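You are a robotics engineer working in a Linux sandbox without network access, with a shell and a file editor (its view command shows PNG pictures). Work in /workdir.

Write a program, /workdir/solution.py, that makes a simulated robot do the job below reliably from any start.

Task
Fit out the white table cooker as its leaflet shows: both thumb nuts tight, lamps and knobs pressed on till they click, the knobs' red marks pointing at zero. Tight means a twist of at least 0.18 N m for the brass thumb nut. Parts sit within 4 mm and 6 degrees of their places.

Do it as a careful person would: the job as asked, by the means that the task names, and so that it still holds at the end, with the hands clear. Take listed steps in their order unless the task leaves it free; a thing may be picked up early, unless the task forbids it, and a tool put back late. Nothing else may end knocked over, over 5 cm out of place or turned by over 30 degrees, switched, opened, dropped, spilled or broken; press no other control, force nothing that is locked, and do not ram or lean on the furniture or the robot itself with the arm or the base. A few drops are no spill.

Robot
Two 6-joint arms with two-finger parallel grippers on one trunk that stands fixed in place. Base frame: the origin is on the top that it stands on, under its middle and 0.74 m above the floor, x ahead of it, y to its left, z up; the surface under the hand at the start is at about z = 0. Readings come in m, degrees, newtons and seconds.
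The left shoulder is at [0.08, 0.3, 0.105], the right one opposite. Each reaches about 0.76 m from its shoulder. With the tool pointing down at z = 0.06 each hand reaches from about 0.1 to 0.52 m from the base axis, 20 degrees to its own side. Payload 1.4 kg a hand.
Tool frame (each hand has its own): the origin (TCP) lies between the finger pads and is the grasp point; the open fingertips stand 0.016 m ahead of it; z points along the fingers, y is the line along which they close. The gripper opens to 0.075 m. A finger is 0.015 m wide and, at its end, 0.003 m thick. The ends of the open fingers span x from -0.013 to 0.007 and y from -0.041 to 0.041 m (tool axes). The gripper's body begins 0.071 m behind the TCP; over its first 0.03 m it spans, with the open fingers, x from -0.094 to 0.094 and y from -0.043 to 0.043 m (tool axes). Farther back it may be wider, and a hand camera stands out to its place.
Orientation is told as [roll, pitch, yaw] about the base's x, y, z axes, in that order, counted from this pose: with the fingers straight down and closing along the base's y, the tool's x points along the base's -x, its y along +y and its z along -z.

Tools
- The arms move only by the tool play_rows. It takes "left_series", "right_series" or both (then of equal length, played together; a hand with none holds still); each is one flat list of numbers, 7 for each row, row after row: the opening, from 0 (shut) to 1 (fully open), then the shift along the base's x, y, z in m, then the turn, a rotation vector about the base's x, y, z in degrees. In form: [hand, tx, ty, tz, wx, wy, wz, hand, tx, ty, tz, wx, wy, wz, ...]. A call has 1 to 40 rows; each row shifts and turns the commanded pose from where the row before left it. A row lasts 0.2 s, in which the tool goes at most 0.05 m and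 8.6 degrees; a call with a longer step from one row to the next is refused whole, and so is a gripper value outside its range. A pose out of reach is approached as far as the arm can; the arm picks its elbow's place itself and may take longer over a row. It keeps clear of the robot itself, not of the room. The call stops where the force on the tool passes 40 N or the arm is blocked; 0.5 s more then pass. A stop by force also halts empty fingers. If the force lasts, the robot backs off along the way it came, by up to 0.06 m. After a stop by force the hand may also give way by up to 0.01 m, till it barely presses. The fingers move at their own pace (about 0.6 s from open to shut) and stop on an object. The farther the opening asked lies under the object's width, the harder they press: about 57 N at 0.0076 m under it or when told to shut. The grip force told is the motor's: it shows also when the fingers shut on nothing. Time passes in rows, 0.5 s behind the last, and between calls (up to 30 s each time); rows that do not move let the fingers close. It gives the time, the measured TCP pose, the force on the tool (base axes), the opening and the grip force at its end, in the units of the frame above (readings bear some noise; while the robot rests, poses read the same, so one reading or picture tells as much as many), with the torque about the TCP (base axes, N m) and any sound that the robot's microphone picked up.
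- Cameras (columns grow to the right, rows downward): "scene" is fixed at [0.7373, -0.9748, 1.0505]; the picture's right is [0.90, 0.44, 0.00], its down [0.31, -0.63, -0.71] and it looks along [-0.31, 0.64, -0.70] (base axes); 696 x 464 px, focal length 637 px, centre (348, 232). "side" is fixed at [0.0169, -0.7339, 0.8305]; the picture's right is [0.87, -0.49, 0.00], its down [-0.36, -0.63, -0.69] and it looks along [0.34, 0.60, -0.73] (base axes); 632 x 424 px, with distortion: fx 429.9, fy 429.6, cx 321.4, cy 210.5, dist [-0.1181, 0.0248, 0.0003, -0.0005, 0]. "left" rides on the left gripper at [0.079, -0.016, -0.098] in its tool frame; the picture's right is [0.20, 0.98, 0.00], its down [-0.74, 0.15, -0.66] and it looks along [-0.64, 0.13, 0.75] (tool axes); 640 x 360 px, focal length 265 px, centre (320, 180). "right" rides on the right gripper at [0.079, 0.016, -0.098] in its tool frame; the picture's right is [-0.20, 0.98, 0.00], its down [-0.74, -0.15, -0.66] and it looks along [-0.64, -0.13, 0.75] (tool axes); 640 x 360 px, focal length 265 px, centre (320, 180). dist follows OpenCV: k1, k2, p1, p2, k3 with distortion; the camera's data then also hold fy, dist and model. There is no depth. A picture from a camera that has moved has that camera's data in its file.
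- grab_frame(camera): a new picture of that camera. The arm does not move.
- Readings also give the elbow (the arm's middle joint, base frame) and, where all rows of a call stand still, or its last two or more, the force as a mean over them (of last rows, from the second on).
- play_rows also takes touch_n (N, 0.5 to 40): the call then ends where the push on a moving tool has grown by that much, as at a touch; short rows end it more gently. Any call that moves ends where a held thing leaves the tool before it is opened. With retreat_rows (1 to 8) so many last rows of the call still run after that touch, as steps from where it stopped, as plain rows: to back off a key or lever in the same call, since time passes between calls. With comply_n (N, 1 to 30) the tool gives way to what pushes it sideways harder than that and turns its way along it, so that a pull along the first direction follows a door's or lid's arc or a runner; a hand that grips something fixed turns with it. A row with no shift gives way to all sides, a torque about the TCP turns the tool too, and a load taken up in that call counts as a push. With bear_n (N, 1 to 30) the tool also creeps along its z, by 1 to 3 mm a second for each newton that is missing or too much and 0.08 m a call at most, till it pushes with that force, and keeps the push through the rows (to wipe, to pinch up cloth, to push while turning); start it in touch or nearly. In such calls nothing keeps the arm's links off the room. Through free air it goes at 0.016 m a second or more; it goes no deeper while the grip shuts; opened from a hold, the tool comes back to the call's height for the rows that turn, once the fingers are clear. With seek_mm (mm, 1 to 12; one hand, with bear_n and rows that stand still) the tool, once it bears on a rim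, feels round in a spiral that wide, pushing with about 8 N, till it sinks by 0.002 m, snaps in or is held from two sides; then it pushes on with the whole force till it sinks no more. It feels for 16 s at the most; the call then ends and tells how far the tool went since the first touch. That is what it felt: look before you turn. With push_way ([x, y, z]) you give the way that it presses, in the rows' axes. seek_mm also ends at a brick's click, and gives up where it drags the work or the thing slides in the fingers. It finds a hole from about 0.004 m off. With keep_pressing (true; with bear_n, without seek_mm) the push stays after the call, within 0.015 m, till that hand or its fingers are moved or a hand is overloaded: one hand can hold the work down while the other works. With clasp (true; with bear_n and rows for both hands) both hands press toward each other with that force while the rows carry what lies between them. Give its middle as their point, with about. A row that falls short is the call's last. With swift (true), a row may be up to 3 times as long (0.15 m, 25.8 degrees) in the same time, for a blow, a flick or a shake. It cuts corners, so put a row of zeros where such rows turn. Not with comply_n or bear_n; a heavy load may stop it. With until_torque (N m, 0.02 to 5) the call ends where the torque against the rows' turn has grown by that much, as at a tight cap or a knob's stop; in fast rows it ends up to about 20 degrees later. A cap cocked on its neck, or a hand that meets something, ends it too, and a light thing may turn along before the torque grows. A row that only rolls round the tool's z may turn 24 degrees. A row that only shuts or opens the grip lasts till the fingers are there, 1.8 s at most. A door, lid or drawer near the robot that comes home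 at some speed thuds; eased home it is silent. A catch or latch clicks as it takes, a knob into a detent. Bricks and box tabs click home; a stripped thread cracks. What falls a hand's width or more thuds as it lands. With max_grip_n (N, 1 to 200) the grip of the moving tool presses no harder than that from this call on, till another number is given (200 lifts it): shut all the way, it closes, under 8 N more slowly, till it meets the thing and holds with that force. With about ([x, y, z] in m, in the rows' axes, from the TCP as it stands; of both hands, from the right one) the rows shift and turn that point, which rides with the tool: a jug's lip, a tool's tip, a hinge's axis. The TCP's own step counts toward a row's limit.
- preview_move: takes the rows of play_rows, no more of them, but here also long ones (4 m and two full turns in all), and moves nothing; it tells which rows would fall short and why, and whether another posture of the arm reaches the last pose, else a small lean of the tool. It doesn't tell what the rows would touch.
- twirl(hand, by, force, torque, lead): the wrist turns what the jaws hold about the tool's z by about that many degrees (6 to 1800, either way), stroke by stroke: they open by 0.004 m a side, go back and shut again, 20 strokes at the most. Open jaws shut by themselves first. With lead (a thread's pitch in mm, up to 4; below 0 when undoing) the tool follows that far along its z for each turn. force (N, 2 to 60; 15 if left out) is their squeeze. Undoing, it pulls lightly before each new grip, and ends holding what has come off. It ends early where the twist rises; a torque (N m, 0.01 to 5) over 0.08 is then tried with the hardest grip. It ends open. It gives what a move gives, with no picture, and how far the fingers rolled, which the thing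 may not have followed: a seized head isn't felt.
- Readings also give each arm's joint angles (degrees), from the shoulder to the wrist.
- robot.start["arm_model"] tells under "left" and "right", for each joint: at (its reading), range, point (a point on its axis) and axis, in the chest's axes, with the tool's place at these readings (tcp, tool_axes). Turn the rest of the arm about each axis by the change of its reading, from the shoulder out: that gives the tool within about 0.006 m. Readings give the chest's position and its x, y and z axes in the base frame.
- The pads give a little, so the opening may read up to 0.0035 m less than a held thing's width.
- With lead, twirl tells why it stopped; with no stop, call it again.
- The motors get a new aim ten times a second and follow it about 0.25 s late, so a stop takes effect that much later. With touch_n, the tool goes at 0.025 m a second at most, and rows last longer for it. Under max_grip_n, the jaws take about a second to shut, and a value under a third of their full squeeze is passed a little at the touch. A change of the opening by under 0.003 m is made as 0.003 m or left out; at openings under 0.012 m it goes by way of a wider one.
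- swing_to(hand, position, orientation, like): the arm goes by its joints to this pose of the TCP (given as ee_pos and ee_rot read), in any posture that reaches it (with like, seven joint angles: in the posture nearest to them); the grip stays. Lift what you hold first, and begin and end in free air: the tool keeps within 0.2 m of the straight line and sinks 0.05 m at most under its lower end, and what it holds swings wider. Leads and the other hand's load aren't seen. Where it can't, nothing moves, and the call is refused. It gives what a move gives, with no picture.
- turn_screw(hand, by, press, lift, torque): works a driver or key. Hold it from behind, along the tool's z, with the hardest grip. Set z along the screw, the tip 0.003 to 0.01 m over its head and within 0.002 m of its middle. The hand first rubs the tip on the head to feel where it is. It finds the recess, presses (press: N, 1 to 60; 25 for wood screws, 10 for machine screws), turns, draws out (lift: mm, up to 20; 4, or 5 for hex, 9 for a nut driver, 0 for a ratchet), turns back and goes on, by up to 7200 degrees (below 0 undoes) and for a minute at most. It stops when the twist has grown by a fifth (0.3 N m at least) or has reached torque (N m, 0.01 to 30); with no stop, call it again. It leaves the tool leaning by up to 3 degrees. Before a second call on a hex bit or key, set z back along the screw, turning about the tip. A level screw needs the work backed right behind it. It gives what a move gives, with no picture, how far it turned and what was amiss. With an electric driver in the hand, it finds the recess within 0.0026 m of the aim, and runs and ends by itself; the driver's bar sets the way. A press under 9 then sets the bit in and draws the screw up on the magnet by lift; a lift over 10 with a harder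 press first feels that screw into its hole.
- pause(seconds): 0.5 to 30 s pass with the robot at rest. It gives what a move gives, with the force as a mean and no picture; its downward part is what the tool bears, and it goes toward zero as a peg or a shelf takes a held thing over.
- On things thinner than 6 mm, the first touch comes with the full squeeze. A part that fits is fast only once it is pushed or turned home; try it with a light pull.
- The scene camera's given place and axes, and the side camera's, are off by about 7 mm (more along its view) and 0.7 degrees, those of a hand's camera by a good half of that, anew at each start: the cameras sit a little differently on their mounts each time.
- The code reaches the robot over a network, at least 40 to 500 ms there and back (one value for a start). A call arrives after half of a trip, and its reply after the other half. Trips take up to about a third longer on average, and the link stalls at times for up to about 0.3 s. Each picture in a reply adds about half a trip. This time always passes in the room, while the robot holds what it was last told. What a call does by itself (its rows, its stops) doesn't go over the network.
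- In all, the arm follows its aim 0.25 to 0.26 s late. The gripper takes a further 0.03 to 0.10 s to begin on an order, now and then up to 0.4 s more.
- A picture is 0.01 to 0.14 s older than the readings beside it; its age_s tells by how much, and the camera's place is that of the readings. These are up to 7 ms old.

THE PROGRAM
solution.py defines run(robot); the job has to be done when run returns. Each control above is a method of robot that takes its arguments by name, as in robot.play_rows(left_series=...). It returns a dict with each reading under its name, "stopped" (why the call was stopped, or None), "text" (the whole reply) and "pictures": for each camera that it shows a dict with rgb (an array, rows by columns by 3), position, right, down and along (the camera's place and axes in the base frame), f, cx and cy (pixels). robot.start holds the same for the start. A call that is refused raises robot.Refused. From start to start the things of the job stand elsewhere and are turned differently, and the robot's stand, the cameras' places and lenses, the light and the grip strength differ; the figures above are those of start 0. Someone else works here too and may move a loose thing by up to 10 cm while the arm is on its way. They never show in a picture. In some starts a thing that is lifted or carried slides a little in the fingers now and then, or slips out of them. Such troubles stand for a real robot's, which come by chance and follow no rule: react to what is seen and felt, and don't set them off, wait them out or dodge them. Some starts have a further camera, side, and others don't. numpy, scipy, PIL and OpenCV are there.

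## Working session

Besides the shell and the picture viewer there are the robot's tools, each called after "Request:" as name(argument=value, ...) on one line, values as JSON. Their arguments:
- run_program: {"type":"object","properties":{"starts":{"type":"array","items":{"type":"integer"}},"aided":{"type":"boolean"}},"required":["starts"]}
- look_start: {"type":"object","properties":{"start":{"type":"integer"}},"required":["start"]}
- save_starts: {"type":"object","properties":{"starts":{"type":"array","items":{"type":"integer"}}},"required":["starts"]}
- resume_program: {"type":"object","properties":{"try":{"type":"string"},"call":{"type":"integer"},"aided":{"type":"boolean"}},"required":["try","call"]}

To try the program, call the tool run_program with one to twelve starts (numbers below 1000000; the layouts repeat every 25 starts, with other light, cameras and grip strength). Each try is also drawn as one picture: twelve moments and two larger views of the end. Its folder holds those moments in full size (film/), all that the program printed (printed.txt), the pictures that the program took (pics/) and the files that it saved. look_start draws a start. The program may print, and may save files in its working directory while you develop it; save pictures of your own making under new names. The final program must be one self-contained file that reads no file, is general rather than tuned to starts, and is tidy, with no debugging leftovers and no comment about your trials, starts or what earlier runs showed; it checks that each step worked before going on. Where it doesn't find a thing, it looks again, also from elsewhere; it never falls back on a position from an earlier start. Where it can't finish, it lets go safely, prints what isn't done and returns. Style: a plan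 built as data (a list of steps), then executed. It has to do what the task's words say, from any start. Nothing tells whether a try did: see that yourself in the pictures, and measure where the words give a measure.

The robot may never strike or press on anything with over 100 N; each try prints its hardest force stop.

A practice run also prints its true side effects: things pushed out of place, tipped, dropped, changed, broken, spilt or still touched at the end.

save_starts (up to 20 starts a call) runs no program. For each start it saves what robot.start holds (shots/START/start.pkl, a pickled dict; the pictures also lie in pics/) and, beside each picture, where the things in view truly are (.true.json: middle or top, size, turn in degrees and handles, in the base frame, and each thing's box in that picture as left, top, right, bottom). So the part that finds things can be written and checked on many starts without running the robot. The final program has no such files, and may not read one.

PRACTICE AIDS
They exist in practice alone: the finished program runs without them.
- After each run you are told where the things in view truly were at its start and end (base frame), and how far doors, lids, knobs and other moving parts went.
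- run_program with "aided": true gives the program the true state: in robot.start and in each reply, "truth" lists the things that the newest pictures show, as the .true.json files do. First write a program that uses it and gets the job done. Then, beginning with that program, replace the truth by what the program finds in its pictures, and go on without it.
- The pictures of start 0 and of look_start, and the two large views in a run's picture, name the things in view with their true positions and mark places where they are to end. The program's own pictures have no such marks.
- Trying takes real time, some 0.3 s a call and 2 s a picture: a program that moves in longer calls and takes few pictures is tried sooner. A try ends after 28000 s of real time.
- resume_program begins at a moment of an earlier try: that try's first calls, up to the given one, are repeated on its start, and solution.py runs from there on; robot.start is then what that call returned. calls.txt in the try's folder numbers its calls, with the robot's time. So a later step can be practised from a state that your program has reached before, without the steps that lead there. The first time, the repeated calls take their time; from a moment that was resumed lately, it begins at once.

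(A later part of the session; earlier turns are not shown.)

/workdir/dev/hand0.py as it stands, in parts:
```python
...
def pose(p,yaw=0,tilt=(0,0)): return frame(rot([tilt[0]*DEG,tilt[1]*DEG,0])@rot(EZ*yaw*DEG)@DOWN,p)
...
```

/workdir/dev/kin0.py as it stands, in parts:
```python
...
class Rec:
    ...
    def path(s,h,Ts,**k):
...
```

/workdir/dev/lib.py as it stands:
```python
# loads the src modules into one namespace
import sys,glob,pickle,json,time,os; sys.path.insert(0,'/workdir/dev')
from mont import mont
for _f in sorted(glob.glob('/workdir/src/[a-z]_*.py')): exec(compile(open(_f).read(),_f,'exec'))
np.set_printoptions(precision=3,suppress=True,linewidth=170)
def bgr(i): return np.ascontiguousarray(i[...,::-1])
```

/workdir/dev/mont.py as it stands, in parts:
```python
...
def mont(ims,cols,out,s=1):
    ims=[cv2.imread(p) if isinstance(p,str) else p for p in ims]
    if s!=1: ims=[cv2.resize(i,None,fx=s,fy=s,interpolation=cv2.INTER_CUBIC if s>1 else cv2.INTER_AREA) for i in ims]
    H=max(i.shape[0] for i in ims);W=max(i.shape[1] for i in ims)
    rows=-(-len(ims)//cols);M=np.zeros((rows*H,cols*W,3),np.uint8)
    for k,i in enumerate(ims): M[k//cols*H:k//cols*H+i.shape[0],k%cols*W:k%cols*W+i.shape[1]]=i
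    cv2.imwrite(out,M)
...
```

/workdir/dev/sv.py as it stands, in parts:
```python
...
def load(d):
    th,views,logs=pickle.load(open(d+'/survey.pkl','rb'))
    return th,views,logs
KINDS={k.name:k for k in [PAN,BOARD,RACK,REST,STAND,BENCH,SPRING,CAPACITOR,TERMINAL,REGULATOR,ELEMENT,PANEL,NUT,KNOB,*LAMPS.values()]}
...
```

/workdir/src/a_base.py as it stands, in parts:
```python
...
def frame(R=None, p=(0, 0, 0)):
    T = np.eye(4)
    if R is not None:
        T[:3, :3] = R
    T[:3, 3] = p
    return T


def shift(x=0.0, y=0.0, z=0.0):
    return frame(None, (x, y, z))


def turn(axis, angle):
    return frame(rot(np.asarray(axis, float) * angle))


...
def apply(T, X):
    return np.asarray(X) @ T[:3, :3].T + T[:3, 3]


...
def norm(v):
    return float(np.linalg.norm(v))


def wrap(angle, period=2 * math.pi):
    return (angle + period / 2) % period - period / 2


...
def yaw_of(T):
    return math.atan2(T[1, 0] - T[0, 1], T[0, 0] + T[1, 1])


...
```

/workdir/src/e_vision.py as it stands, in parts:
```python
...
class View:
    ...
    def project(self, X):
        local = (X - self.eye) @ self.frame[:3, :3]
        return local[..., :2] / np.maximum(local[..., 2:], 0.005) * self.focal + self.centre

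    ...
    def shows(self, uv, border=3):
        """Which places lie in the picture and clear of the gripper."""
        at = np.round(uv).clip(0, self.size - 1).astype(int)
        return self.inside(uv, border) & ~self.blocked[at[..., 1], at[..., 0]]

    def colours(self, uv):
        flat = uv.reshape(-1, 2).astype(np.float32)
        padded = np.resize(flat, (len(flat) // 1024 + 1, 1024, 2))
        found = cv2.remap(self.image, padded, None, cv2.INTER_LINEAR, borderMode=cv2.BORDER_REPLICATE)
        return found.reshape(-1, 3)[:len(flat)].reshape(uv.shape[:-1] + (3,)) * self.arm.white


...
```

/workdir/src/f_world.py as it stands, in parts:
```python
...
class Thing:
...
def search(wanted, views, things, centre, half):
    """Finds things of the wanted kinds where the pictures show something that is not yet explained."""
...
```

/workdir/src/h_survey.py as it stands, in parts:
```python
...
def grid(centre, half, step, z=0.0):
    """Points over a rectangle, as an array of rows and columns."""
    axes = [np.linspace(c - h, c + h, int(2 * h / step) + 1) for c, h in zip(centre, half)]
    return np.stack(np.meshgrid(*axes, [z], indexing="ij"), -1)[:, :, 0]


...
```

Request:
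run_program(starts=[56,58,61,64,65,69,51,62,73,57,67,60])

```text
start 56: the program ran to its end; ended at 138 s after 66 calls; force stops 0; side effects: none; picture: runs/011_start56/film.png
truly, at the start (base frame, m): table cooker pan middle [0.326, -0.007, 0.027], turned 90.0 degrees; support spring middle [0.499, -0.394, 0.007], turned 91.0 degrees; support spring middle [0.438, -0.467, 0.007], turned -172.0 degrees; support spring middle [0.356, -0.375, 0.018], turned -102.0 degrees; cooker element middle [0.229, -0.345, 0.023], turned 180.0 degrees; energy regulator middle [0.486, 0.447, 0.028], turned 66.0 degrees; support spring middle [0.471, -0.468, 0.007], turned 174.0 degrees; support spring middle [0.437, -0.382, 0.018], turned -140.0 degrees; support spring middle [0.39, -0.467, 0.007], turned -174.0 degrees; cooker element middle [0.229, 0.33, 0.023], turned 180.0 degrees; energy regulator middle [0.439, 0.358, 0.032], turned 161.0 degrees; porcelain terminal block middle [0.456, 0.254, 0.018], turned 90.0 degrees; suppressor capacitor middle [0.407, 0.248, 0.019], turned 90.0 degrees; control panel middle [0.131, -0.01, 0.026], turned 90.0 degrees; brass thumb nut middle [0.359, 0.244, 0.015], turned -90.0 degrees; control knob middle [0.381, 0.354, 0.017], turned 90.0 degrees
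truly, at the end (base frame, m): table cooker pan middle [0.326, -0.007, 0.027], turned 90.0 degrees; support spring middle [0.499, -0.394, 0.007], turned 91.0 degrees; support spring middle [0.438, -0.467, 0.007], turned -172.0 degrees; support spring middle [0.356, -0.375, 0.018], turned -102.0 degrees; cooker element middle [0.229, -0.345, 0.023], turned 180.0 degrees; energy regulator middle [0.486, 0.447, 0.028], turned 66.0 degrees; support spring middle [0.471, -0.468, 0.007], turned 174.0 degrees; support spring middle [0.437, -0.382, 0.018], turned -140.0 degrees; support spring middle [0.39, -0.467, 0.007], turned -174.0 degrees; cooker element middle [0.229, 0.33, 0.023], turned 180.0 degrees; energy regulator middle [0.439, 0.358, 0.032], turned 161.0 degrees; porcelain terminal block middle [0.456, 0.254, 0.018], turned 90.0 degrees; suppressor capacitor middle [0.407, 0.248, 0.019], turned 90.0 degrees; control panel middle [0.131, -0.01, 0.026], turned 90.0 degrees; brass thumb nut middle [0.359, 0.244, 0.015], turned -90.0 degrees; control knob middle [0.381, 0.354, 0.017], turned 90.0 degrees
find_pan 0 (np.float64(0.93), 921, array([ 0.322, -0.002,  0.012]))
find_pan 1 (np.float64(0.87), 985, array([ 0.324, -0.011, -0.003]))
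board rack 0.84 [ 0.292 -0.341  0.   ] [ 0.293 -0.339  0.   ] -0.6
board board 0.53 [0.297 0.335 0.   ] [ 0.299  0.335 -0.   ] -0.7

start 58: the program ran to its end; ended at 129 s after 66 calls; force stops 0; side effects: none; picture: runs/011_start58/film.png
truly, at the start (base frame, m): table cooker pan middle [0.337, -0.011, 0.027], turned 90.0 degrees; support spring middle [0.413, -0.419, 0.018], turned -40.0 degrees; support spring middle [0.475, -0.371, 0.018], turned 129.0 degrees; support spring middle [0.349, -0.247, 0.018], turned 43.0 degrees; cooker element middle [0.229, -0.345, 0.023], turned 180.0 degrees; energy regulator middle [0.491, 0.432, 0.029], turned -153.0 degrees; support spring middle [0.449, -0.464, 0.007], turned -8.0 degrees; support spring middle [0.254, -0.224, 0.007], turned -178.0 degrees; support spring middle [0.336, -0.455, 0.01], turned -47.0 degrees; cooker element middle [0.229, 0.33, 0.023], turned -180.0 degrees; energy regulator middle [0.419, 0.278, 0.032], turned 43.0 degrees; porcelain terminal block middle [0.5, 0.237, 0.011], turned 82.0 degrees; suppressor capacitor middle [0.463, 0.381, 0.019], turned -17.0 degrees; control panel middle [0.133, -0.027, 0.026], turned 95.0 degrees; brass thumb nut middle [0.359, 0.244, 0.015], turned -90.0 degrees; control knob middle [0.388, 0.365, 0.017], turned 125.0 degrees
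truly, at the end (base frame, m): table cooker pan middle [0.337, -0.011, 0.027], turned 90.0 degrees; support spring middle [0.413, -0.419, 0.018], turned -40.0 degrees; support spring middle [0.475, -0.371, 0.018], turned 129.0 degrees; support spring middle [0.349, -0.247, 0.018], turned 43.0 degrees; cooker element middle [0.229, -0.345, 0.023], turned 180.0 degrees; energy regulator middle [0.491, 0.432, 0.029], turned -153.0 degrees; support spring middle [0.449, -0.464, 0.007], turned -8.0 degrees; support spring middle [0.254, -0.224, 0.007], turned -178.0 degrees; support spring middle [0.336, -0.455, 0.01], turned -47.0 degrees; cooker element middle [0.229, 0.33, 0.023], turned -180.0 degrees; energy regulator middle [0.419, 0.278, 0.032], turned 43.0 degrees; porcelain terminal block middle [0.5, 0.237, 0.011], turned 82.0 degrees; suppressor capacitor middle [0.463, 0.381, 0.019], turned -17.0 degrees; control panel middle [0.133, -0.027, 0.026], turned 95.0 degrees; brass thumb nut middle [0.359, 0.244, 0.015], turned -90.0 degrees; control knob middle [0.388, 0.365, 0.017], turned 125.0 degrees
find_pan 10 (np.float64(0.93), 929, array([ 0.337, -0.004,  0.005]))
find_pan 10 (np.float64(0.89), 1038, array([ 0.338, -0.027,  0.008]))
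board rack 0.84 [ 0.307 -0.339  0.   ] [ 0.308 -0.339 -0.   ] 1.1
board board 0.51 [0.294 0.335 0.   ] [0.296 0.336 0.   ] 1.0

start 61: the program ran to its end; ended at 131 s after 66 calls; force stops 0; side effects: none; picture: runs/011_start61/film.png
truly, at the start (base frame, m): table cooker pan middle [0.34, -0.013, 0.027], turned 91.0 degrees; support spring middle [0.393, -0.334, 0.018], turned 59.0 degrees; support spring middle [0.376, -0.444, 0.018], turned 90.0 degrees; support spring middle [0.444, -0.228, 0.007], turned -1.0 degrees; cooker element middle [0.229, -0.345, 0.023], turned 180.0 degrees; energy regulator middle [0.449, 0.402, 0.032], turned 90.0 degrees; support spring middle [0.471, -0.355, 0.018], turned -148.0 degrees; support spring middle [0.392, -0.248, 0.018], turned -13.0 degrees; support spring middle [0.355, -0.39, 0.018], turned 165.0 degrees; cooker element middle [0.229, 0.33, 0.023], turned 180.0 degrees; energy regulator middle [0.449, 0.328, 0.032], turned 90.0 degrees; porcelain terminal block middle [0.484, 0.235, 0.016], turned -136.0 degrees; suppressor capacitor middle [0.407, 0.248, 0.019], turned 90.0 degrees; control panel middle [0.14, 0.014, 0.026], turned 91.0 degrees; brass thumb nut middle [0.352, 0.212, 0.012], turned -7.0 degrees; control knob middle [0.381, 0.354, 0.017], turned 90.0 degrees
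truly, at the end (base frame, m): table cooker pan middle [0.34, -0.013, 0.027], turned 91.0 degrees; support spring middle [0.393, -0.334, 0.018], turned 59.0 degrees; support spring middle [0.376, -0.444, 0.018], turned 90.0 degrees; support spring middle [0.444, -0.228, 0.007], turned -1.0 degrees; cooker element middle [0.229, -0.345, 0.023], turned 180.0 degrees; energy regulator middle [0.449, 0.402, 0.032], turned 90.0 degrees; support spring middle [0.471, -0.355, 0.018], turned -148.0 degrees; support spring middle [0.392, -0.248, 0.018], turned -13.0 degrees; support spring middle [0.355, -0.39, 0.018], turned 165.0 degrees; cooker element middle [0.229, 0.33, 0.023], turned 180.0 degrees; energy regulator middle [0.449, 0.328, 0.032], turned 90.0 degrees; porcelain terminal block middle [0.484, 0.235, 0.016], turned -136.0 degrees; suppressor capacitor middle [0.407, 0.248, 0.019], turned 90.0 degrees; control panel middle [0.14, 0.014, 0.026], turned 91.0 degrees; brass thumb nut middle [0.352, 0.212, 0.012], turned -7.0 degrees; control knob middle [0.381, 0.354, 0.017], turned 90.0 degrees
find_pan 10 (np.float64(0.89), 986, array([ 0.347, -0.006,  0.01 ]))
find_pan 1 (np.float64(0.85), 995, array([ 0.346, -0.012,  0.002]))
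board rack 0.82 [ 0.29  -0.335  0.   ] [ 0.29  -0.335 -0.   ] -3.1
board board 0.59 [0.326 0.338 0.   ] [ 0.329  0.339 -0.   ] -3.3

start 64: the program ran to its end; ended at 161 s after 67 calls; force stops 0; side effects: none; picture: runs/011_start64/film.png
truly, at the start (base frame, m): table cooker pan middle [0.326, -0.01, 0.027], turned 90.0 degrees; support spring middle [0.361, -0.455, 0.01], turned 89.0 degrees; support spring middle [0.493, -0.316, 0.007], turned 90.0 degrees; support spring middle [0.394, -0.388, 0.018], turned -104.0 degrees; cooker element middle [0.229, -0.345, 0.023], turned 180.0 degrees; energy regulator middle [0.486, 0.396, 0.029], turned -103.0 degrees; support spring middle [0.407, -0.444, 0.018], turned -131.0 degrees; support spring middle [0.43, -0.355, 0.018], turned 57.0 degrees; support spring middle [0.349, -0.235, 0.01], turned 87.0 degrees; cooker element middle [0.23, 0.33, 0.023], turned -178.0 degrees; energy regulator middle [0.45, 0.336, 0.032], turned 92.0 degrees; porcelain terminal block middle [0.46, 0.262, 0.018], turned 92.0 degrees; suppressor capacitor middle [0.403, 0.278, 0.019], turned 173.0 degrees; control panel middle [0.129, -0.004, 0.026], turned 92.0 degrees; brass thumb nut middle [0.424, 0.224, 0.01], turned -111.0 degrees; control knob middle [0.381, 0.359, 0.017], turned 92.0 degrees
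truly, at the end (base frame, m): table cooker pan middle [0.326, -0.01, 0.027], turned 90.0 degrees; support spring middle [0.361, -0.455, 0.01], turned 89.0 degrees; support spring middle [0.493, -0.316, 0.007], turned 90.0 degrees; support spring middle [0.394, -0.388, 0.018], turned -104.0 degrees; cooker element middle [0.229, -0.345, 0.023], turned 180.0 degrees; energy regulator middle [0.486, 0.396, 0.029], turned -103.0 degrees; support spring middle [0.407, -0.444, 0.018], turned -131.0 degrees; support spring middle [0.43, -0.355, 0.018], turned 57.0 degrees; support spring middle [0.349, -0.235, 0.01], turned 87.0 degrees; cooker element middle [0.23, 0.33, 0.023], turned -178.0 degrees; energy regulator middle [0.45, 0.336, 0.032], turned 92.0 degrees; porcelain terminal block middle [0.46, 0.262, 0.018], turned 92.0 degrees; suppressor capacitor middle [0.403, 0.278, 0.019], turned 173.0 degrees; control panel middle [0.129, -0.004, 0.026], turned 92.0 degrees; brass thumb nut middle [0.424, 0.224, 0.01], turned -111.0 degrees; control knob middle [0.381, 0.359, 0.017], turned 92.0 degrees
find_pan 0 (np.float64(0.91), 929, array([ 0.333, -0.009, -0.004]))
find_pan 0 (np.float64(0.92), 983, array([ 0.326, -0.016,  0.005]))
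board rack 0.64 [ 0.313 -0.344  0.   ] [ 0.313 -0.344 -0.   ] 0.9
board board 0.69 [0.301 0.332 0.   ] [ 0.302  0.334 -0.   ] 3.0

start 65: the program ran to its end; ended at 129 s after 66 calls; force stops 0; side effects: none; picture: runs/011_start65/film.png
truly, at the start (base frame, m): table cooker pan middle [0.349, -0.008, 0.027], turned 89.0 degrees; support spring middle [0.385, -0.361, 0.018], turned -95.0 degrees; support spring middle [0.415, -0.307, 0.018], turned 137.0 degrees; support spring middle [0.445, -0.465, 0.007], turned 179.0 degrees; cooker element middle [0.229, -0.345, 0.023], turned 180.0 degrees; energy regulator middle [0.439, 0.382, 0.032], turned 2.0 degrees; support spring middle [0.387, -0.235, 0.01], turned -172.0 degrees; support spring middle [0.485, -0.36, 0.01], turned 73.0 degrees; support spring middle [0.402, -0.462, 0.007], turned 0.0 degrees; cooker element middle [0.229, 0.33, 0.023], turned 180.0 degrees; energy regulator middle [0.449, 0.328, 0.032], turned 90.0 degrees; porcelain terminal block middle [0.481, 0.261, 0.017], turned -123.0 degrees; suppressor capacitor middle [0.493, 0.393, 0.008], turned -134.0 degrees; control panel middle [0.14, 0.0, 0.026], turned 90.0 degrees; brass thumb nut middle [0.359, 0.244, 0.015], turned -90.0 degrees; control knob middle [0.381, 0.354, 0.017], turned 90.0 degrees
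truly, at the end (base frame, m): table cooker pan middle [0.349, -0.008, 0.027], turned 89.0 degrees; support spring middle [0.385, -0.361, 0.018], turned -95.0 degrees; support spring middle [0.415, -0.307, 0.018], turned 137.0 degrees; support spring middle [0.445, -0.465, 0.007], turned 179.0 degrees; cooker element middle [0.229, -0.345, 0.023], turned 180.0 degrees; energy regulator middle [0.439, 0.382, 0.032], turned 2.0 degrees; support spring middle [0.387, -0.235, 0.01], turned -172.0 degrees; support spring middle [0.485, -0.36, 0.01], turned 73.0 degrees; support spring middle [0.402, -0.462, 0.007], turned 0.0 degrees; cooker element middle [0.229, 0.33, 0.023], turned 180.0 degrees; energy regulator middle [0.449, 0.328, 0.032], turned 90.0 degrees; porcelain terminal block middle [0.481, 0.261, 0.017], turned -123.0 degrees; suppressor capacitor middle [0.493, 0.393, 0.008], turned -134.0 degrees; control panel middle [0.14, 0.0, 0.026], turned 90.0 degrees; brass thumb nut middle [0.359, 0.244, 0.015], turned -90.0 degrees; control knob middle [0.381, 0.354, 0.017], turned 90.0 degrees
find_pan 0 (np.float64(0.87), 971, array([ 0.35 , -0.009,  0.003]))
find_pan 11 (np.float64(0.91), 955, array([ 0.341, -0.011, -0.   ]))
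board rack 0.81 [ 0.301 -0.347  0.   ] [ 0.302 -0.346 -0.   ] -0.1
board board 0.59 [0.303 0.329 0.   ] [ 0.302  0.33  -0.   ] -0.3

start 69: the program ran to its end; ended at 145 s after 68 calls; force stops 0; side effects: none; picture: runs/011_start69/film.png
truly, at the start (base frame, m): table cooker pan middle [0.323, 0.001, 0.027], turned 90.0 degrees; support spring middle [0.39, -0.402, 0.018], turned 154.0 degrees; support spring middle [0.349, -0.423, 0.018], turned -151.0 degrees; support spring middle [0.485, -0.241, 0.01], turned 11.0 degrees; cooker element middle [0.229, -0.345, 0.023], turned 180.0 degrees; energy regulator middle [0.439, 0.429, 0.032], turned -86.0 degrees; support spring middle [0.39, -0.222, 0.007], turned -179.0 degrees; support spring middle [0.383, -0.341, 0.018], turned -3.0 degrees; support spring middle [0.24, -0.454, 0.01], turned -26.0 degrees; cooker element middle [0.229, 0.33, 0.023], turned 180.0 degrees; energy regulator middle [0.448, 0.364, 0.032], turned -52.0 degrees; porcelain terminal block middle [0.42, 0.291, 0.018], turned 39.0 degrees; suppressor capacitor middle [0.257, 0.444, 0.016], turned -120.0 degrees; control panel middle [0.131, -0.01, 0.026], turned 90.0 degrees; brass thumb nut middle [0.359, 0.244, 0.015], turned -90.0 degrees; control knob middle [0.381, 0.354, 0.017], turned 90.0 degrees
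truly, at the end (base frame, m): table cooker pan middle [0.323, 0.001, 0.027], turned 90.0 degrees; support spring middle [0.39, -0.402, 0.018], turned 154.0 degrees; support spring middle [0.349, -0.423, 0.018], turned -151.0 degrees; support spring middle [0.485, -0.241, 0.01], turned 11.0 degrees; cooker element middle [0.229, -0.345, 0.023], turned 180.0 degrees; energy regulator middle [0.439, 0.429, 0.032], turned -86.0 degrees; support spring middle [0.39, -0.222, 0.007], turned -179.0 degrees; support spring middle [0.383, -0.341, 0.018], turned -3.0 degrees; support spring middle [0.24, -0.454, 0.01], turned -26.0 degrees; cooker element middle [0.229, 0.33, 0.023], turned 180.0 degrees; energy regulator middle [0.448, 0.364, 0.032], turned -52.0 degrees; porcelain terminal block middle [0.42, 0.291, 0.018], turned 39.0 degrees; suppressor capacitor middle [0.257, 0.444, 0.016], turned -120.0 degrees; control panel middle [0.131, -0.01, 0.026], turned 90.0 degrees; brass thumb nut middle [0.359, 0.244, 0.015], turned -90.0 degrees; control knob middle [0.381, 0.354, 0.017], turned 90.0 degrees
find_pan 0 (np.float64(0.92), 988, array([0.335, 0.011, 0.003]))
find_pan 29 (np.float64(0.41), 725, array([0.316, 0.046, 0.003]))
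find_pan 6 (np.float64(0.82), 893, array([0.333, 0.004, 0.007]))
board rack 0.79 [ 0.284 -0.333  0.   ] [ 0.285 -0.333 -0.   ] -4.6
board board 0.58 [0.338 0.339 0.   ] [ 0.34   0.341 -0.   ] -4.8

start 51: the program ran to its end; ended at 138 s after 66 calls; force stops 0; side effects: none; picture: runs/011_start51/film.png
truly, at the start (base frame, m): table cooker pan middle [0.346, 0.056, 0.027], turned 90.0 degrees; support spring middle [0.398, -0.417, 0.007], turned 174.0 degrees; support spring middle [0.355, -0.347, 0.018], turned -158.0 degrees; support spring middle [0.431, -0.298, 0.018], turned 26.0 degrees; cooker element middle [0.229, -0.295, 0.023], turned 180.0 degrees; energy regulator middle [0.462, 0.465, 0.032], turned -52.0 degrees; support spring middle [0.493, -0.343, 0.007], turned 88.0 degrees; support spring middle [0.357, -0.202, 0.018], turned -101.0 degrees; support spring middle [0.358, -0.29, 0.018], turned 177.0 degrees; cooker element middle [0.229, 0.38, 0.023], turned 180.0 degrees; energy regulator middle [0.454, 0.401, 0.032], turned -170.0 degrees; porcelain terminal block middle [0.456, 0.304, 0.018], turned 90.0 degrees; suppressor capacitor middle [0.275, 0.513, 0.008], turned -2.0 degrees; control panel middle [0.14, 0.016, 0.026], turned 86.0 degrees; brass thumb nut middle [0.406, 0.304, 0.015], turned 150.0 degrees; control knob middle [0.381, 0.404, 0.017], turned 90.0 degrees
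truly, at the end (base frame, m): table cooker pan middle [0.346, 0.056, 0.027], turned 90.0 degrees; support spring middle [0.398, -0.417, 0.007], turned 174.0 degrees; support spring middle [0.355, -0.347, 0.018], turned -158.0 degrees; support spring middle [0.431, -0.298, 0.018], turned 26.0 degrees; cooker element middle [0.229, -0.295, 0.023], turned 180.0 degrees; energy regulator middle [0.462, 0.465, 0.032], turned -52.0 degrees; support spring middle [0.493, -0.343, 0.007], turned 88.0 degrees; support spring middle [0.357, -0.202, 0.018], turned -101.0 degrees; support spring middle [0.358, -0.29, 0.018], turned 177.0 degrees; cooker element middle [0.229, 0.38, 0.023], turned 180.0 degrees; energy regulator middle [0.454, 0.401, 0.032], turned -170.0 degrees; porcelain terminal block middle [0.456, 0.304, 0.018], turned 90.0 degrees; suppressor capacitor middle [0.275, 0.513, 0.008], turned -2.0 degrees; control panel middle [0.14, 0.016, 0.026], turned 86.0 degrees; brass thumb nut middle [0.406, 0.304, 0.015], turned 150.0 degrees; control knob middle [0.381, 0.404, 0.017], turned 90.0 degrees
find_pan 0 (np.float64(0.9), 1022, array([ 0.344,  0.055, -0.004]))
find_pan 10 (np.float64(0.82), 815, array([ 0.347,  0.059, -0.002]))
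board rack 0.83 [ 0.295 -0.298  0.   ] [ 0.296 -0.296 -0.   ] -0.5
board board 0.64 [0.299 0.378 0.   ] [ 0.3   0.38 -0.  ] -0.6

start 62: the program ran to its end; ended at 131 s after 66 calls; force stops 0; side effects: none; picture: runs/011_start62/film.png
truly, at the start (base frame, m): table cooker pan middle [0.326, -0.01, 0.027], turned 90.0 degrees; support spring middle [0.353, -0.327, 0.018], turned 10.0 degrees; support spring middle [0.493, -0.379, 0.007], turned 88.0 degrees; support spring middle [0.43, -0.228, 0.007], turned -1.0 degrees; cooker element middle [0.229, -0.345, 0.023], turned 180.0 degrees; energy regulator middle [0.45, 0.43, 0.032], turned -176.0 degrees; support spring middle [0.349, -0.406, 0.018], turned -146.0 degrees; support spring middle [0.484, -0.413, 0.01], turned -98.0 degrees; support spring middle [0.442, -0.403, 0.018], turned -174.0 degrees; cooker element middle [0.229, 0.33, 0.023], turned 180.0 degrees; energy regulator middle [0.487, 0.319, 0.029], turned -107.0 degrees; porcelain terminal block middle [0.456, 0.254, 0.018], turned 90.0 degrees; suppressor capacitor middle [0.292, 0.451, 0.008], turned 170.0 degrees; control panel middle [0.131, -0.01, 0.026], turned 90.0 degrees; brass thumb nut middle [0.399, 0.251, 0.015], turned 14.0 degrees; control knob middle [0.381, 0.354, 0.017], turned 90.0 degrees
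truly, at the end (base frame, m): table cooker pan middle [0.326, -0.01, 0.027], turned 90.0 degrees; support spring middle [0.353, -0.327, 0.018], turned 10.0 degrees; support spring middle [0.493, -0.379, 0.007], turned 88.0 degrees; support spring middle [0.43, -0.228, 0.007], turned -1.0 degrees; cooker element middle [0.229, -0.345, 0.023], turned 180.0 degrees; energy regulator middle [0.45, 0.43, 0.032], turned -176.0 degrees; support spring middle [0.349, -0.406, 0.018], turned -146.0 degrees; support spring middle [0.484, -0.413, 0.01], turned -98.0 degrees; support spring middle [0.442, -0.403, 0.018], turned -174.0 degrees; cooker element middle [0.229, 0.33, 0.023], turned 180.0 degrees; energy regulator middle [0.487, 0.319, 0.029], turned -107.0 degrees; porcelain terminal block middle [0.456, 0.254, 0.018], turned 90.0 degrees; suppressor capacitor middle [0.292, 0.451, 0.008], turned 170.0 degrees; control panel middle [0.131, -0.01, 0.026], turned 90.0 degrees; brass thumb nut middle [0.399, 0.251, 0.015], turned 14.0 degrees; control knob middle [0.381, 0.354, 0.017], turned 90.0 degrees
find_pan 0 (np.float64(0.9), 908, array([ 0.32 , -0.001,  0.006]))
find_pan 10 (np.float64(0.85), 963, array([ 0.324, -0.005,  0.01 ]))
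board rack 0.83 [ 0.295 -0.336  0.   ] [ 0.297 -0.336 -0.   ] 0.1
board board 0.45 [0.294 0.338 0.   ] [ 0.293  0.337 -0.   ] 0.6

start 73: the program ran to its end; ended at 140 s after 66 calls; force stops 0; side effects: none; picture: runs/011_start73/film.png
truly, at the start (base frame, m): table cooker pan middle [0.329, 0.003, 0.027], turned 90.0 degrees; support spring middle [0.434, -0.453, 0.01], turned -145.0 degrees; support spring middle [0.369, -0.295, 0.018], turned -167.0 degrees; support spring middle [0.252, -0.455, 0.01], turned 48.0 degrees; cooker element middle [0.229, -0.345, 0.023], turned -180.0 degrees; energy regulator middle [0.449, 0.402, 0.032], turned 90.0 degrees; support spring middle [0.407, -0.333, 0.018], turned -36.0 degrees; support spring middle [0.431, -0.237, 0.01], turned -4.0 degrees; support spring middle [0.356, -0.394, 0.018], turned 107.0 degrees; cooker element middle [0.229, 0.33, 0.023], turned 180.0 degrees; energy regulator middle [0.487, 0.321, 0.029], turned -22.0 degrees; porcelain terminal block middle [0.456, 0.254, 0.018], turned 90.0 degrees; suppressor capacitor middle [0.266, 0.455, 0.008], turned -138.0 degrees; control panel middle [0.129, 0.002, 0.026], turned 87.0 degrees; brass thumb nut middle [0.359, 0.244, 0.015], turned -90.0 degrees; control knob middle [0.396, 0.348, 0.017], turned -145.0 degrees
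truly, at the end (base frame, m): table cooker pan middle [0.329, 0.003, 0.027], turned 90.0 degrees; support spring middle [0.434, -0.453, 0.01], turned -145.0 degrees; support spring middle [0.369, -0.295, 0.018], turned -167.0 degrees; support spring middle [0.252, -0.455, 0.01], turned 48.0 degrees; cooker element middle [0.229, -0.345, 0.023], turned -180.0 degrees; energy regulator middle [0.449, 0.402, 0.032], turned 90.0 degrees; support spring middle [0.407, -0.333, 0.018], turned -36.0 degrees; support spring middle [0.431, -0.237, 0.01], turned -4.0 degrees; support spring middle [0.356, -0.394, 0.018], turned 107.0 degrees; cooker element middle [0.229, 0.33, 0.023], turned 180.0 degrees; energy regulator middle [0.487, 0.321, 0.029], turned -22.0 degrees; porcelain terminal block middle [0.456, 0.254, 0.018], turned 90.0 degrees; suppressor capacitor middle [0.266, 0.455, 0.008], turned -138.0 degrees; control panel middle [0.129, 0.002, 0.026], turned 87.0 degrees; brass thumb nut middle [0.359, 0.244, 0.015], turned -90.0 degrees; control knob middle [0.396, 0.348, 0.017], turned -145.0 degrees
find_pan 0 (np.float64(0.9), 909, array([ 0.326, -0.004,  0.003]))
find_pan 10 (np.float64(0.87), 958, array([ 0.33 , -0.006,  0.005]))
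board rack 0.77 [ 0.305 -0.354  0.   ] [ 0.304 -0.353 -0.   ] 1.0
board board 0.61 [0.291 0.322 0.   ] [0.293 0.323 0.   ] 0.8

start 57: the program ran to its end; ended at 128 s after 66 calls; force stops 0; side effects: none; picture: runs/011_start57/film.png
truly, at the start (base frame, m): table cooker pan middle [0.326, -0.01, 0.027], turned 90.0 degrees; support spring middle [0.376, -0.454, 0.01], turned -150.0 degrees; support spring middle [0.475, -0.351, 0.018], turned 81.0 degrees; support spring middle [0.424, -0.228, 0.007], turned -177.0 degrees; cooker element middle [0.229, -0.345, 0.023], turned 180.0 degrees; energy regulator middle [0.47, 0.4, 0.032], turned -78.0 degrees; support spring middle [0.467, -0.225, 0.007], turned -2.0 degrees; support spring middle [0.21, -0.467, 0.007], turned -176.0 degrees; support spring middle [0.395, -0.224, 0.007], turned 175.0 degrees; cooker element middle [0.229, 0.33, 0.023], turned 180.0 degrees; energy regulator middle [0.493, 0.318, 0.028], turned -82.0 degrees; porcelain terminal block middle [0.456, 0.254, 0.018], turned 90.0 degrees; suppressor capacitor middle [0.42, 0.345, 0.019], turned 94.0 degrees; control panel middle [0.131, -0.01, 0.026], turned 90.0 degrees; brass thumb nut middle [0.359, 0.244, 0.015], turned -90.0 degrees; control knob middle [0.381, 0.354, 0.017], turned 90.0 degrees
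truly, at the end (base frame, m): table cooker pan middle [0.326, -0.01, 0.027], turned 90.0 degrees; support spring middle [0.376, -0.454, 0.01], turned -150.0 degrees; support spring middle [0.475, -0.351, 0.018], turned 81.0 degrees; support spring middle [0.424, -0.228, 0.007], turned -177.0 degrees; cooker element middle [0.229, -0.345, 0.023], turned 180.0 degrees; energy regulator middle [0.47, 0.4, 0.032], turned -78.0 degrees; support spring middle [0.467, -0.225, 0.007], turned -2.0 degrees; support spring middle [0.21, -0.467, 0.007], turned -176.0 degrees; support spring middle [0.395, -0.224, 0.007], turned 175.0 degrees; cooker element middle [0.229, 0.33, 0.023], turned 180.0 degrees; energy regulator middle [0.493, 0.318, 0.028], turned -82.0 degrees; porcelain terminal block middle [0.456, 0.254, 0.018], turned 90.0 degrees; suppressor capacitor middle [0.42, 0.345, 0.019], turned 94.0 degrees; control panel middle [0.131, -0.01, 0.026], turned 90.0 degrees; brass thumb nut middle [0.359, 0.244, 0.015], turned -90.0 degrees; control knob middle [0.381, 0.354, 0.017], turned 90.0 degrees
find_pan 0 (np.float64(0.92), 907, array([0.316, 0.002, 0.009]))
find_pan 1 (np.float64(0.77), 1024, array([ 0.326, -0.025,  0.019]))
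board rack 0.78 [ 0.294 -0.333  0.   ] [ 0.295 -0.333 -0.   ] 0.8
board board 0.57 [0.283 0.341 0.   ] [ 0.284  0.343 -0.   ] 0.5

start 67: the program ran to its end; ended at 154 s after 66 calls; force stops 0; side effects: none; picture: runs/011_start67/film.png
truly, at the start (base frame, m): table cooker pan middle [0.35, 0.001, 0.027], turned 90.0 degrees; support spring middle [0.493, -0.287, 0.007], turned -94.0 degrees; support spring middle [0.492, -0.346, 0.007], turned -90.0 degrees; support spring middle [0.37, -0.315, 0.018], turned 100.0 degrees; cooker element middle [0.229, -0.345, 0.023], turned 180.0 degrees; energy regulator middle [0.461, 0.447, 0.029], turned 73.0 degrees; support spring middle [0.49, -0.447, 0.007], turned 68.0 degrees; support spring middle [0.347, -0.273, 0.018], turned -23.0 degrees; support spring middle [0.354, -0.352, 0.018], turned 47.0 degrees; cooker element middle [0.229, 0.33, 0.023], turned 180.0 degrees; energy regulator middle [0.485, 0.37, 0.03], turned -54.0 degrees; porcelain terminal block middle [0.459, 0.293, 0.018], turned 136.0 degrees; suppressor capacitor middle [0.407, 0.248, 0.019], turned 90.0 degrees; control panel middle [0.134, -0.031, 0.026], turned 98.0 degrees; brass thumb nut middle [0.359, 0.244, 0.015], turned -90.0 degrees; control knob middle [0.381, 0.354, 0.017], turned 90.0 degrees
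truly, at the end (base frame, m): table cooker pan middle [0.35, 0.001, 0.027], turned 90.0 degrees; support spring middle [0.493, -0.287, 0.007], turned -94.0 degrees; support spring middle [0.492, -0.346, 0.007], turned -90.0 degrees; support spring middle [0.37, -0.315, 0.018], turned 100.0 degrees; cooker element middle [0.229, -0.345, 0.023], turned 180.0 degrees; energy regulator middle [0.461, 0.447, 0.029], turned 73.0 degrees; support spring middle [0.49, -0.447, 0.007], turned 68.0 degrees; support spring middle [0.347, -0.273, 0.018], turned -23.0 degrees; support spring middle [0.354, -0.352, 0.018], turned 47.0 degrees; cooker element middle [0.229, 0.33, 0.023], turned 180.0 degrees; energy regulator middle [0.485, 0.37, 0.03], turned -54.0 degrees; porcelain terminal block middle [0.459, 0.293, 0.018], turned 136.0 degrees; suppressor capacitor middle [0.407, 0.248, 0.019], turned 90.0 degrees; control panel middle [0.134, -0.031, 0.026], turned 98.0 degrees; brass thumb nut middle [0.359, 0.244, 0.015], turned -90.0 degrees; control knob middle [0.381, 0.354, 0.017], turned 90.0 degrees
find_pan 0 (np.float64(0.93), 962, array([0.348, 0.024, 0.017]))
  sighting 2 3 222 0.17
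find_pan 10 (np.float64(0.91), 945, array([0.347, 0.001, 0.002]))
board rack 0.76 [ 0.303 -0.324  0.   ] [ 0.305 -0.323 -0.   ] 1.0
board board 0.53 [0.293 0.352 0.   ] [ 0.294  0.352 -0.   ] 0.8

start 60: the program ran to its end; ended at 142 s after 66 calls; force stops 0; side effects: none; picture: runs/011_start60/film.png
truly, at the start (base frame, m): table cooker pan middle [0.326, -0.01, 0.027], turned 90.0 degrees; support spring middle [0.45, -0.31, 0.018], turned 156.0 degrees; support spring middle [0.354, -0.312, 0.018], turned -29.0 degrees; support spring middle [0.486, -0.399, 0.01], turned 177.0 degrees; cooker element middle [0.229, -0.345, 0.023], turned 180.0 degrees; energy regulator middle [0.488, 0.425, 0.029], turned -8.0 degrees; support spring middle [0.357, -0.358, 0.018], turned 113.0 degrees; support spring middle [0.361, -0.391, 0.018], turned 102.0 degrees; support spring middle [0.381, -0.443, 0.018], turned -55.0 degrees; cooker element middle [0.229, 0.33, 0.023], turned 180.0 degrees; energy regulator middle [0.487, 0.355, 0.029], turned -108.0 degrees; porcelain terminal block middle [0.463, 0.232, 0.018], turned 28.0 degrees; suppressor capacitor middle [0.407, 0.248, 0.019], turned 90.0 degrees; control panel middle [0.131, -0.01, 0.026], turned 90.0 degrees; brass thumb nut middle [0.359, 0.244, 0.015], turned -90.0 degrees; control knob middle [0.381, 0.354, 0.017], turned 90.0 degrees
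truly, at the end (base frame, m): table cooker pan middle [0.326, -0.01, 0.027], turned 90.0 degrees; support spring middle [0.45, -0.31, 0.018], turned 156.0 degrees; support spring middle [0.354, -0.312, 0.018], turned -29.0 degrees; support spring middle [0.486, -0.399, 0.01], turned 177.0 degrees; cooker element middle [0.229, -0.345, 0.023], turned 180.0 degrees; energy regulator middle [0.488, 0.425, 0.029], turned -8.0 degrees; support spring middle [0.357, -0.358, 0.018], turned 113.0 degrees; support spring middle [0.361, -0.391, 0.018], turned 102.0 degrees; support spring middle [0.381, -0.443, 0.018], turned -55.0 degrees; cooker element middle [0.229, 0.33, 0.023], turned 180.0 degrees; energy regulator middle [0.487, 0.355, 0.029], turned -108.0 degrees; porcelain terminal block middle [0.463, 0.232, 0.018], turned 28.0 degrees; suppressor capacitor middle [0.407, 0.248, 0.019], turned 90.0 degrees; control panel middle [0.131, -0.01, 0.026], turned 90.0 degrees; brass thumb nut middle [0.359, 0.244, 0.015], turned -90.0 degrees; control knob middle [0.381, 0.354, 0.017], turned 90.0 degrees
find_pan 0 (np.float64(0.92), 925, array([ 0.33 , -0.016, -0.003]))
find_pan 10 (np.float64(0.9), 982, array([ 0.327, -0.015,  0.008]))
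board rack 0.76 [ 0.295 -0.352  0.   ] [ 0.296 -0.35  -0.   ] -1.5
board board 0.65 [0.313 0.324 0.   ] [ 0.314  0.325 -0.   ] -1.5
```

```bash
cd /workdir; du -sh runs
```

```text
1.3G	runs
```

```bash
cd /workdir; cat >> dev/sv.py <<'E'
def truths(s):
    o={}
    for f in glob.glob(f'/workdir/shots/{s%25}/pics/*.true.json'):
        for t in json.load(open(f))['things']: o[tuple(t['centre'])]=t
    return list(o.values())
def to_true(s,pan):
    t=[t for t in truths(s) if 'pan' in t['name']][0]
    return shift(*t['centre'][:2])@turn(EZ,(t['yaw']-90)*DEG)@inv(pan)
SURV=sorted(glob.glob('/workdir/runs/011_start*'))
def world(s):
    th,views,logs=load(f'/workdir/runs/011_start{s}')
    return [Thing(KINDS[n],p) for n,p in th],views
ALLS=[int(d.split('start')[1]) for d in SURV]
E
cat > dev/s2.py <<'E'
from sv import *
args=[a for a in sys.argv[1:] if a!='v'];lib.TRACE='v' in sys.argv
RES={}
for s in list(map(int,args)) or ALLS:
    th,views=world(s);pan=th[0].pose;M=to_true(s,pan);t=time.time()
    want=[PANEL,*[ELEMENT,REGULATOR,NUT,KNOB]*2,*[SPRING]*6,*LAMPS.values(),CAPACITOR,TERMINAL]
    F=search(want,views,th,pan[:2,3]+[-0.03,0],(.23,.56));RES[s]=[(f.kind.name,f.pose) for f in F]
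    for f in F: want.remove(f.kind)
    print(s,'%.1fs'%(time.time()-t),'missing',[k.name for k in want]);TR=truths(s);errs=[]
    for f in F:
        m=apply(M,f.middle if f.kind is not ELEMENT else apply(f.pose,[-.012,0,.0145]));tr=min(TR,key=lambda t:norm(t['centre']-m));e=(m-tr['centre'])/MM;tilt=math.acos(f.pose[2,2].clip(-1,1))/DEG
        line='  %-16s'%f.kind.name+str((m/MM).round())+' tilt %.0f yaw %.0f'%(tilt,yaw_of(M@f.pose)/DEG)
        if norm(e)<18:
            t2=min(tilt,180-tilt) if f.kind in(SPRING,CAPACITOR) else tilt
            dy=wrap(yaw_of(M@f.pose)-(tr['yaw']-(180 if f.kind is ELEMENT else 90))*DEG,2*math.pi/(2 if f.kind in(CAPACITOR,TERMINAL) else 1))/DEG if tr['tilt']<5 and not f.kind.spins else 0
            errs.append(e)
            if norm(e)>3.5 or abs(t2-tr['tilt'])>5 or abs(dy)>6 or f.kind.name.split()[-1] not in tr['name']: print(line,'BAD',tr['name'],e.round(1),tr['tilt'],round(dy))
        elif f.kind not in(NUT,KNOB,*LAMPS.values()): print(line,'FALSE')
        elif tilt>1: print(line)
pickle.dump(RES,open('/tmp/RES.pkl','wb'))
E
export OMP_NUM_THREADS=1; python3 dev/s2.py 2>&1 | tail -90
```

```text
51 13.8s missing ['energy regulator', 'energy regulator', 'thumb nut', 'support spring', 'support spring', 'support spring', 'support spring', 'support spring', 'support spring', 'orange lamp', 'red lamp', 'capacitor', 'terminal block']
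  element         [231. 387.  23.] tilt 0 yaw -36 BAD cooker element [ 2.1  7.3 -0.5] 0 -36
  element         [ 230. -299.   22.] tilt 0 yaw 18 BAD cooker element [ 0.8 -4.  -0.5] 0 18
  control panel   [137. -39.  25.] tilt 1 yaw 176 FALSE
56 14.7s missing ['energy regulator', 'energy regulator', 'thumb nut', 'support spring', 'support spring', 'support spring', 'support spring', 'orange lamp', 'red lamp', 'capacitor', 'terminal block']
  control panel   [131.  47.  25.] tilt 2 yaw 180 FALSE
57 15.5s missing ['energy regulator', 'energy regulator', 'support spring', 'support spring', 'support spring', 'orange lamp', 'red lamp']
58 16.7s missing ['energy regulator', 'thumb nut', 'support spring', 'support spring', 'support spring', 'orange lamp', 'red lamp', 'terminal block']
60 20.2s missing ['energy regulator', 'support spring', 'orange lamp', 'red lamp', 'terminal block']
  element         [ 234. -335.   22.] tilt 0 yaw -52 BAD cooker element [ 4.9  9.8 -0.7] 0 -52
  control panel   [131. -10.  25.] tilt 2 yaw -180 BAD control panel [-0.2  0.  -1. ] 0 -180
61 14.6s missing ['thumb nut', 'support spring', 'support spring', 'support spring', 'support spring', 'support spring', 'orange lamp', 'red lamp', 'capacitor', 'terminal block']
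  element         [228. 332.  22.] tilt 0 yaw -13 BAD cooker element [-1.1  1.9 -0.9] 0 -13
62 17.5s missing ['support spring', 'support spring', 'support spring', 'orange lamp', 'red lamp']
  element         [229. 326.  22.] tilt 0 yaw 18 BAD cooker element [-0.2 -4.1 -1.2] 0 18
  control panel   [131. -10.  25.] tilt 0 yaw -180 BAD control panel [ 0.3  0.3 -0.8] 0 -180
  capacitor       [291. 451.   5.] tilt 82 yaw 75 BAD suppressor capacitor [-0.5 -0.2 -3.2] 90 0
  knob            [390. 443.  12.] tilt 18 yaw 71
64 14.2s missing ['energy regulator', 'energy regulator', 'support spring', 'support spring', 'support spring', 'support spring', 'support spring', 'orange lamp', 'red lamp']
  element         [ 233. -335.   22.] tilt 0 yaw -49 BAD cooker element [ 4.   9.6 -1.4] 0 -49
  support spring  [ 431. -354.   17.] tilt 8 yaw -15 BAD support spring [ 0.5  0.6 -0.9] 0 0
65 15.7s missing ['orange lamp', 'red lamp']
  knob            [385. 354.  16.] tilt 0 yaw -1 BAD control knob [ 3.6 -0.4 -0.8] 0 -1
  energy regulator[453. 327.  31.] tilt 0 yaw -1 BAD energy regulator [ 3.8 -0.8 -0.8] 0 -1
  energy regulator[443. 382.  32.] tilt 0 yaw -89 BAD energy regulator [ 4.1 -0.3 -0.4] 0 -1
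  capacitor       [498. 391.   7.] tilt 90 yaw 136 BAD suppressor capacitor [ 4.7 -1.9 -0.7] 90 0
  support spring  [ 482. -361.    9.] tilt 8 yaw 52 BAD support spring [-2.8 -1.4 -1.4] 0 0
67 18.7s missing ['energy regulator', 'orange lamp', 'red lamp']
  element         [232. 326.  22.] tilt 0 yaw 24 BAD cooker element [ 3.3 -3.5 -1. ] 0 24
  control panel   [135. -29.  26.] tilt 4 yaw -173 BAD control panel [0.5 1.9 0.2] 0 179
  knob            [393. 443.   9.] tilt 180 yaw -81
  energy regulator[465. 447.  26.] tilt 11 yaw -16 BAD energy regulator [ 3.7 -0.3 -2.8] 15 0
69 16.7s missing ['energy regulator', 'support spring', 'orange lamp', 'red lamp', 'capacitor']
  energy regulator[443. 429.  32.] tilt 0 yaw -177 BAD energy regulator [ 4.3 -0.1 -0.1] 0 -1
  knob            [377. 444.  13.] tilt 160 yaw 50
73 16.2s missing ['orange lamp', 'red lamp']
  energy regulator[453. 403.  31.] tilt 0 yaw -0 BAD energy regulator [ 3.6  0.6 -0.8] 0 0
  terminal block  [458. 253.  17.] tilt 180 yaw 146 BAD porcelain terminal block [ 2.5 -0.8 -0.8] 0 -34
```

```bash
cd /workdir; export OMP_NUM_THREADS=1; python3 dev/s2.py 51 v 2>&1 | cut -c1-150 | head -70; cat > /tmp/a.py <<'E'
import sys;sys.path.insert(0,'/workdir/dev')
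from sv import *
ims=[]
for s in (51,64):
    th,views=world(s);pan=th[0].pose
    spots=grid(pan[:2,3]+[-.03,0],(.24,.58),.001,.015)
    C=[];W=[]
    for v in views:
        uv=v.project(spots);C.append(np.where((v.shows(uv)&((spots-v.eye)@v.frame[:3,2]>.03)&(np.linalg.norm(spots-v.eye,axis=-1)<.35))[...,None],v.colours(uv),np.nan).astype(np.float32))
    C=np.array(C);n=np.isfinite(C[...,0]).sum(0)
    ims.append(bgr(np.nan_to_num(np.nanmedian(C,0)).clip(0,255).astype(np.uint8))[::-1,::-1]);print(views[0].arm.white,views[-1].arm.white)
mont(ims,1,'v/a.png',1.2)
E
python3 /tmp/a.py 2>/dev/null
```

```text
   try element [233. 387.  22.] [-0.  0.  1.] gain 341693 mean 4.81 support 0.52 count 1312 pl 1.00 merit 383220
   try element [ 225. -299.   22.] [-0.  0.  1.] gain 356991 mean 5.00 support 0.61 count 1162 pl 1.00 merit 431304
   try control panel [134. -38.  25.] [-0.01 -0.    1.  ] gain 164941 mean 3.37 support 0.46 count 1669 pl 0.93 merit 162739
   try energy regulator [158. 179.  23.] [ 0. -0.  1.] gain 27091 mean 3.76 support 0.04 count 1377 pl 1.00 merit 17239
   try energy regulator [166. 180.  17.] [-1. -0. -0.] gain 24697 mean 3.77 support 0.02 count 739 pl 1.00 merit 15294
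   try energy regulator [161. 191.  21.] [-0. -1. -0.] gain 21950 mean 3.42 support 0.10 count 763 pl 1.00 merit 15402
   try energy regulator [165. 175.  21.] [-0.09  0.99  0.09] gain 22495 mean 3.67 support 0.04 count 876 pl 0.64 merit 9207
   try energy regulator [158. 179.  23.] [ 0. -0.  1.] gain 27068 mean 3.76 support 0.04 count 1343 pl 1.00 merit 17303
   try energy regulator [156. 168.  17.] [-1.  0. -0.] gain 24399 mean 3.88 support 0.03 count 946 pl 1.00 merit 15412
   try energy regulator [161. 187.  21.] [-0. -1. -0.] gain 22116 mean 3.48 support 0.06 count 765 pl 1.00 merit 14636
   try energy regulator [158. 162.  21.] [-0.  1.  0.] gain 22075 mean 3.56 support 0.05 count 1000 pl 1.00 merit 14297
   try knob [382. 403.  16.] [-0.  0.  1.] gain 18383 mean 5.38 support 0.71 count 576 pl 1.00 merit 24033
   try knob [383. 402.  16.] [-0.  0. -1.] gain 17758 mean 5.31 support 0.60 count 490 pl 1.00 merit 21369
   try terminal block [385. 397.  17.] [ 0. -0. -1.] gain 13045 mean 3.36 support 0.17 count 623 pl 1.00 merit 10059
   try terminal block [385. 408.  17.] [ 0. -0.  1.] gain 11499 mean 2.81 support 0.18 count 811 pl 1.00 merit 8932
   try energy regulator [158. 179.  23.] [ 0. -0.  1.] gain 27103 mean 3.76 support 0.04 count 1358 pl 1.00 merit 17334
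   try energy regulator [154. 167.  17.] [-1.  0.  0.] gain 24516 mean 3.88 support 0.04 count 955 pl 1.00 merit 15575
   try energy regulator [163. 164.  21.] [-0.  1. -0.] gain 22182 mean 3.60 support 0.04 count 983 pl 1.00 merit 14164
   try energy regulator [151. 172.  21.] [ 0. -1.  0.] gain 22765 mean 3.62 support 0.02 count 996 pl 1.00 merit 14139
   try energy regulator [157. 179.  23.] [ 0. -0.  1.] gain 27183 mean 3.77 support 0.04 count 1343 pl 1.00 merit 17415
   try energy regulator [166. 178.  17.] [-1. -0. -0.] gain 24512 mean 3.74 support 0.02 count 698 pl 1.00 merit 15113
   try energy regulator [157. 191.  21.] [-0. -1. -0.] gain 22901 mean 3.61 support 0.05 count 773 pl 1.00 merit 14960
   try energy regulator [158. 162.  21.] [0. 1. 0.] gain 22228 mean 3.60 support 0.06 count 962 pl 1.00 merit 14567
   try energy regulator [147. 179.  23.] [-0.  0.  1.] gain 26353 mean 3.51 support 0.03 count 1345 pl 1.00 merit 16595
   try energy regulator [142. 172.  17.] [-1.  0. -0.] gain 24237 mean 3.63 support 0.04 count 933 pl 1.00 merit 15501
   try energy regulator [144. 173.  21.] [-0. -1.  0.] gain 23062 mean 3.67 support 0.02 count 882 pl 1.00 merit 14390
   try energy regulator [143. 171.  21.] [ 0.  1. -0.] gain 21800 mean 3.38 support 0.02 count 1014 pl 1.00 merit 13518
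   try knob [368. 480.  16.] [-0.  0. -1.] gain 18663 mean 5.47 support 0.61 count 455 pl 1.00 merit 22672
   try knob [368. 480.  16.] [-0.  0.  1.] gain 18604 mean 5.48 support 0.74 count 512 pl 1.00 merit 24866
   try terminal block [370. 485.  15.] [ 0.97 -0.14  0.18] gain 15253 mean 4.00 support 0.12 count 625 pl 0.24 merit 2677
   try terminal block [362. 480.  16.] [-0.13  0.03  0.99] gain 14826 mean 3.99 support 0.21 count 776 pl 0.74 merit 8836
   try energy regulator [151. 179.  23.] [ 0. -0.  1.] gain 26323 mean 3.54 support 0.03 count 1315 pl 1.00 merit 16559
   try energy regulator [157. 174.  17.] [-1.  0. -0.] gain 24774 mean 3.67 support 0.07 count 843 pl 1.00 merit 16544
   try energy regulator [155. 175.  15.] [ 0.99  0.   -0.14] gain 23176 mean 3.29 support 0.09 count 963 pl 0.87 merit 13850
   try energy regulator [143. 167.  21.] [-0. -1. -0.] gain 22764 mean 3.64 support 0.03 count 886 pl 1.00 merit 14251
   try thumb nut [360. 347.  15.] [0. 0. 1.] gain 9509 mean 4.09 support 0.83 count 401 pl 1.00 merit 13617
   try thumb nut [360. 346.  15.] [0.47 0.02 0.88] gain 9127 mean 4.20 support 0.57 count 334 pl 0.92 merit 9767
   try thumb nut [359. 347.  15.] [ 0.14  0.03 -0.99] gain 7755 mean 3.36 support 0.43 count 438 pl 0.89 merit 7136
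   try thumb nut [362. 346.  21.] [ 1. -0. -0.] gain 7115 mean 3.74 support 0.30 count 467 pl 1.00 merit 6432
   try energy regulator [159. 175.  23.] [ 0. -0.  1.] gain 26314 mean 3.74 support 0.02 count 1227 pl 1.00 merit 16222
   try energy regulator [154. 173.  17.] [-1.  0.  0.] gain 24318 mean 3.78 support 0.06 count 966 pl 1.00 merit 16160
   try energy regulator [164. 164.  21.] [0. 1. 0.] gain 22097 mean 3.59 support 0.03 count 971 pl 1.00 merit 13944
   try energy regulator [158. 166.  21.] [-0. -1.  0.] gain 21388 mean 3.42 support 0.05 count 1124 pl 1.00 merit 13825
   try energy regulator [151. 179.  23.] [0. 0. 1.] gain 26397 mean 3.55 support 0.03 count 1322 pl 1.00 merit 16551
   try energy regulator [157. 174.  17.] [-1.  0. -0.] gain 24792 mean 3.65 support 0.06 count 827 pl 1.00 merit 16398
   try energy regulator [166. 173.  21.] [ 0. -1.  0.] gain 22407 mean 3.48 support 0.04 count 865 pl 1.00 merit 14414
   try energy regulator [155. 175.  17.] [ 1.  0. -0.] gain 22791 mean 3.24 support 0.05 count 1061 pl 1.00 merit 14884
51 13.5s missing ['energy regulator', 'energy regulator', 'thumb nut', 'support spring', 'support spring', 'support spring', 'support spring', 'suppor
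  element         [231. 387.  23.] tilt 0 yaw -36 BAD cooker element [ 2.1  7.3 -0.5] 0 -36
  element         [ 230. -299.   22.] tilt 0 yaw 18 BAD cooker element [ 0.8 -4.  -0.5] 0 18
  control panel   [137. -39.  25.] tilt 1 yaw 176 FALSE
[0.957 0.937 0.932] [0.728 0.724 0.734]
[0.873 0.929 0.992] [0.887 0.922 0.947]
```

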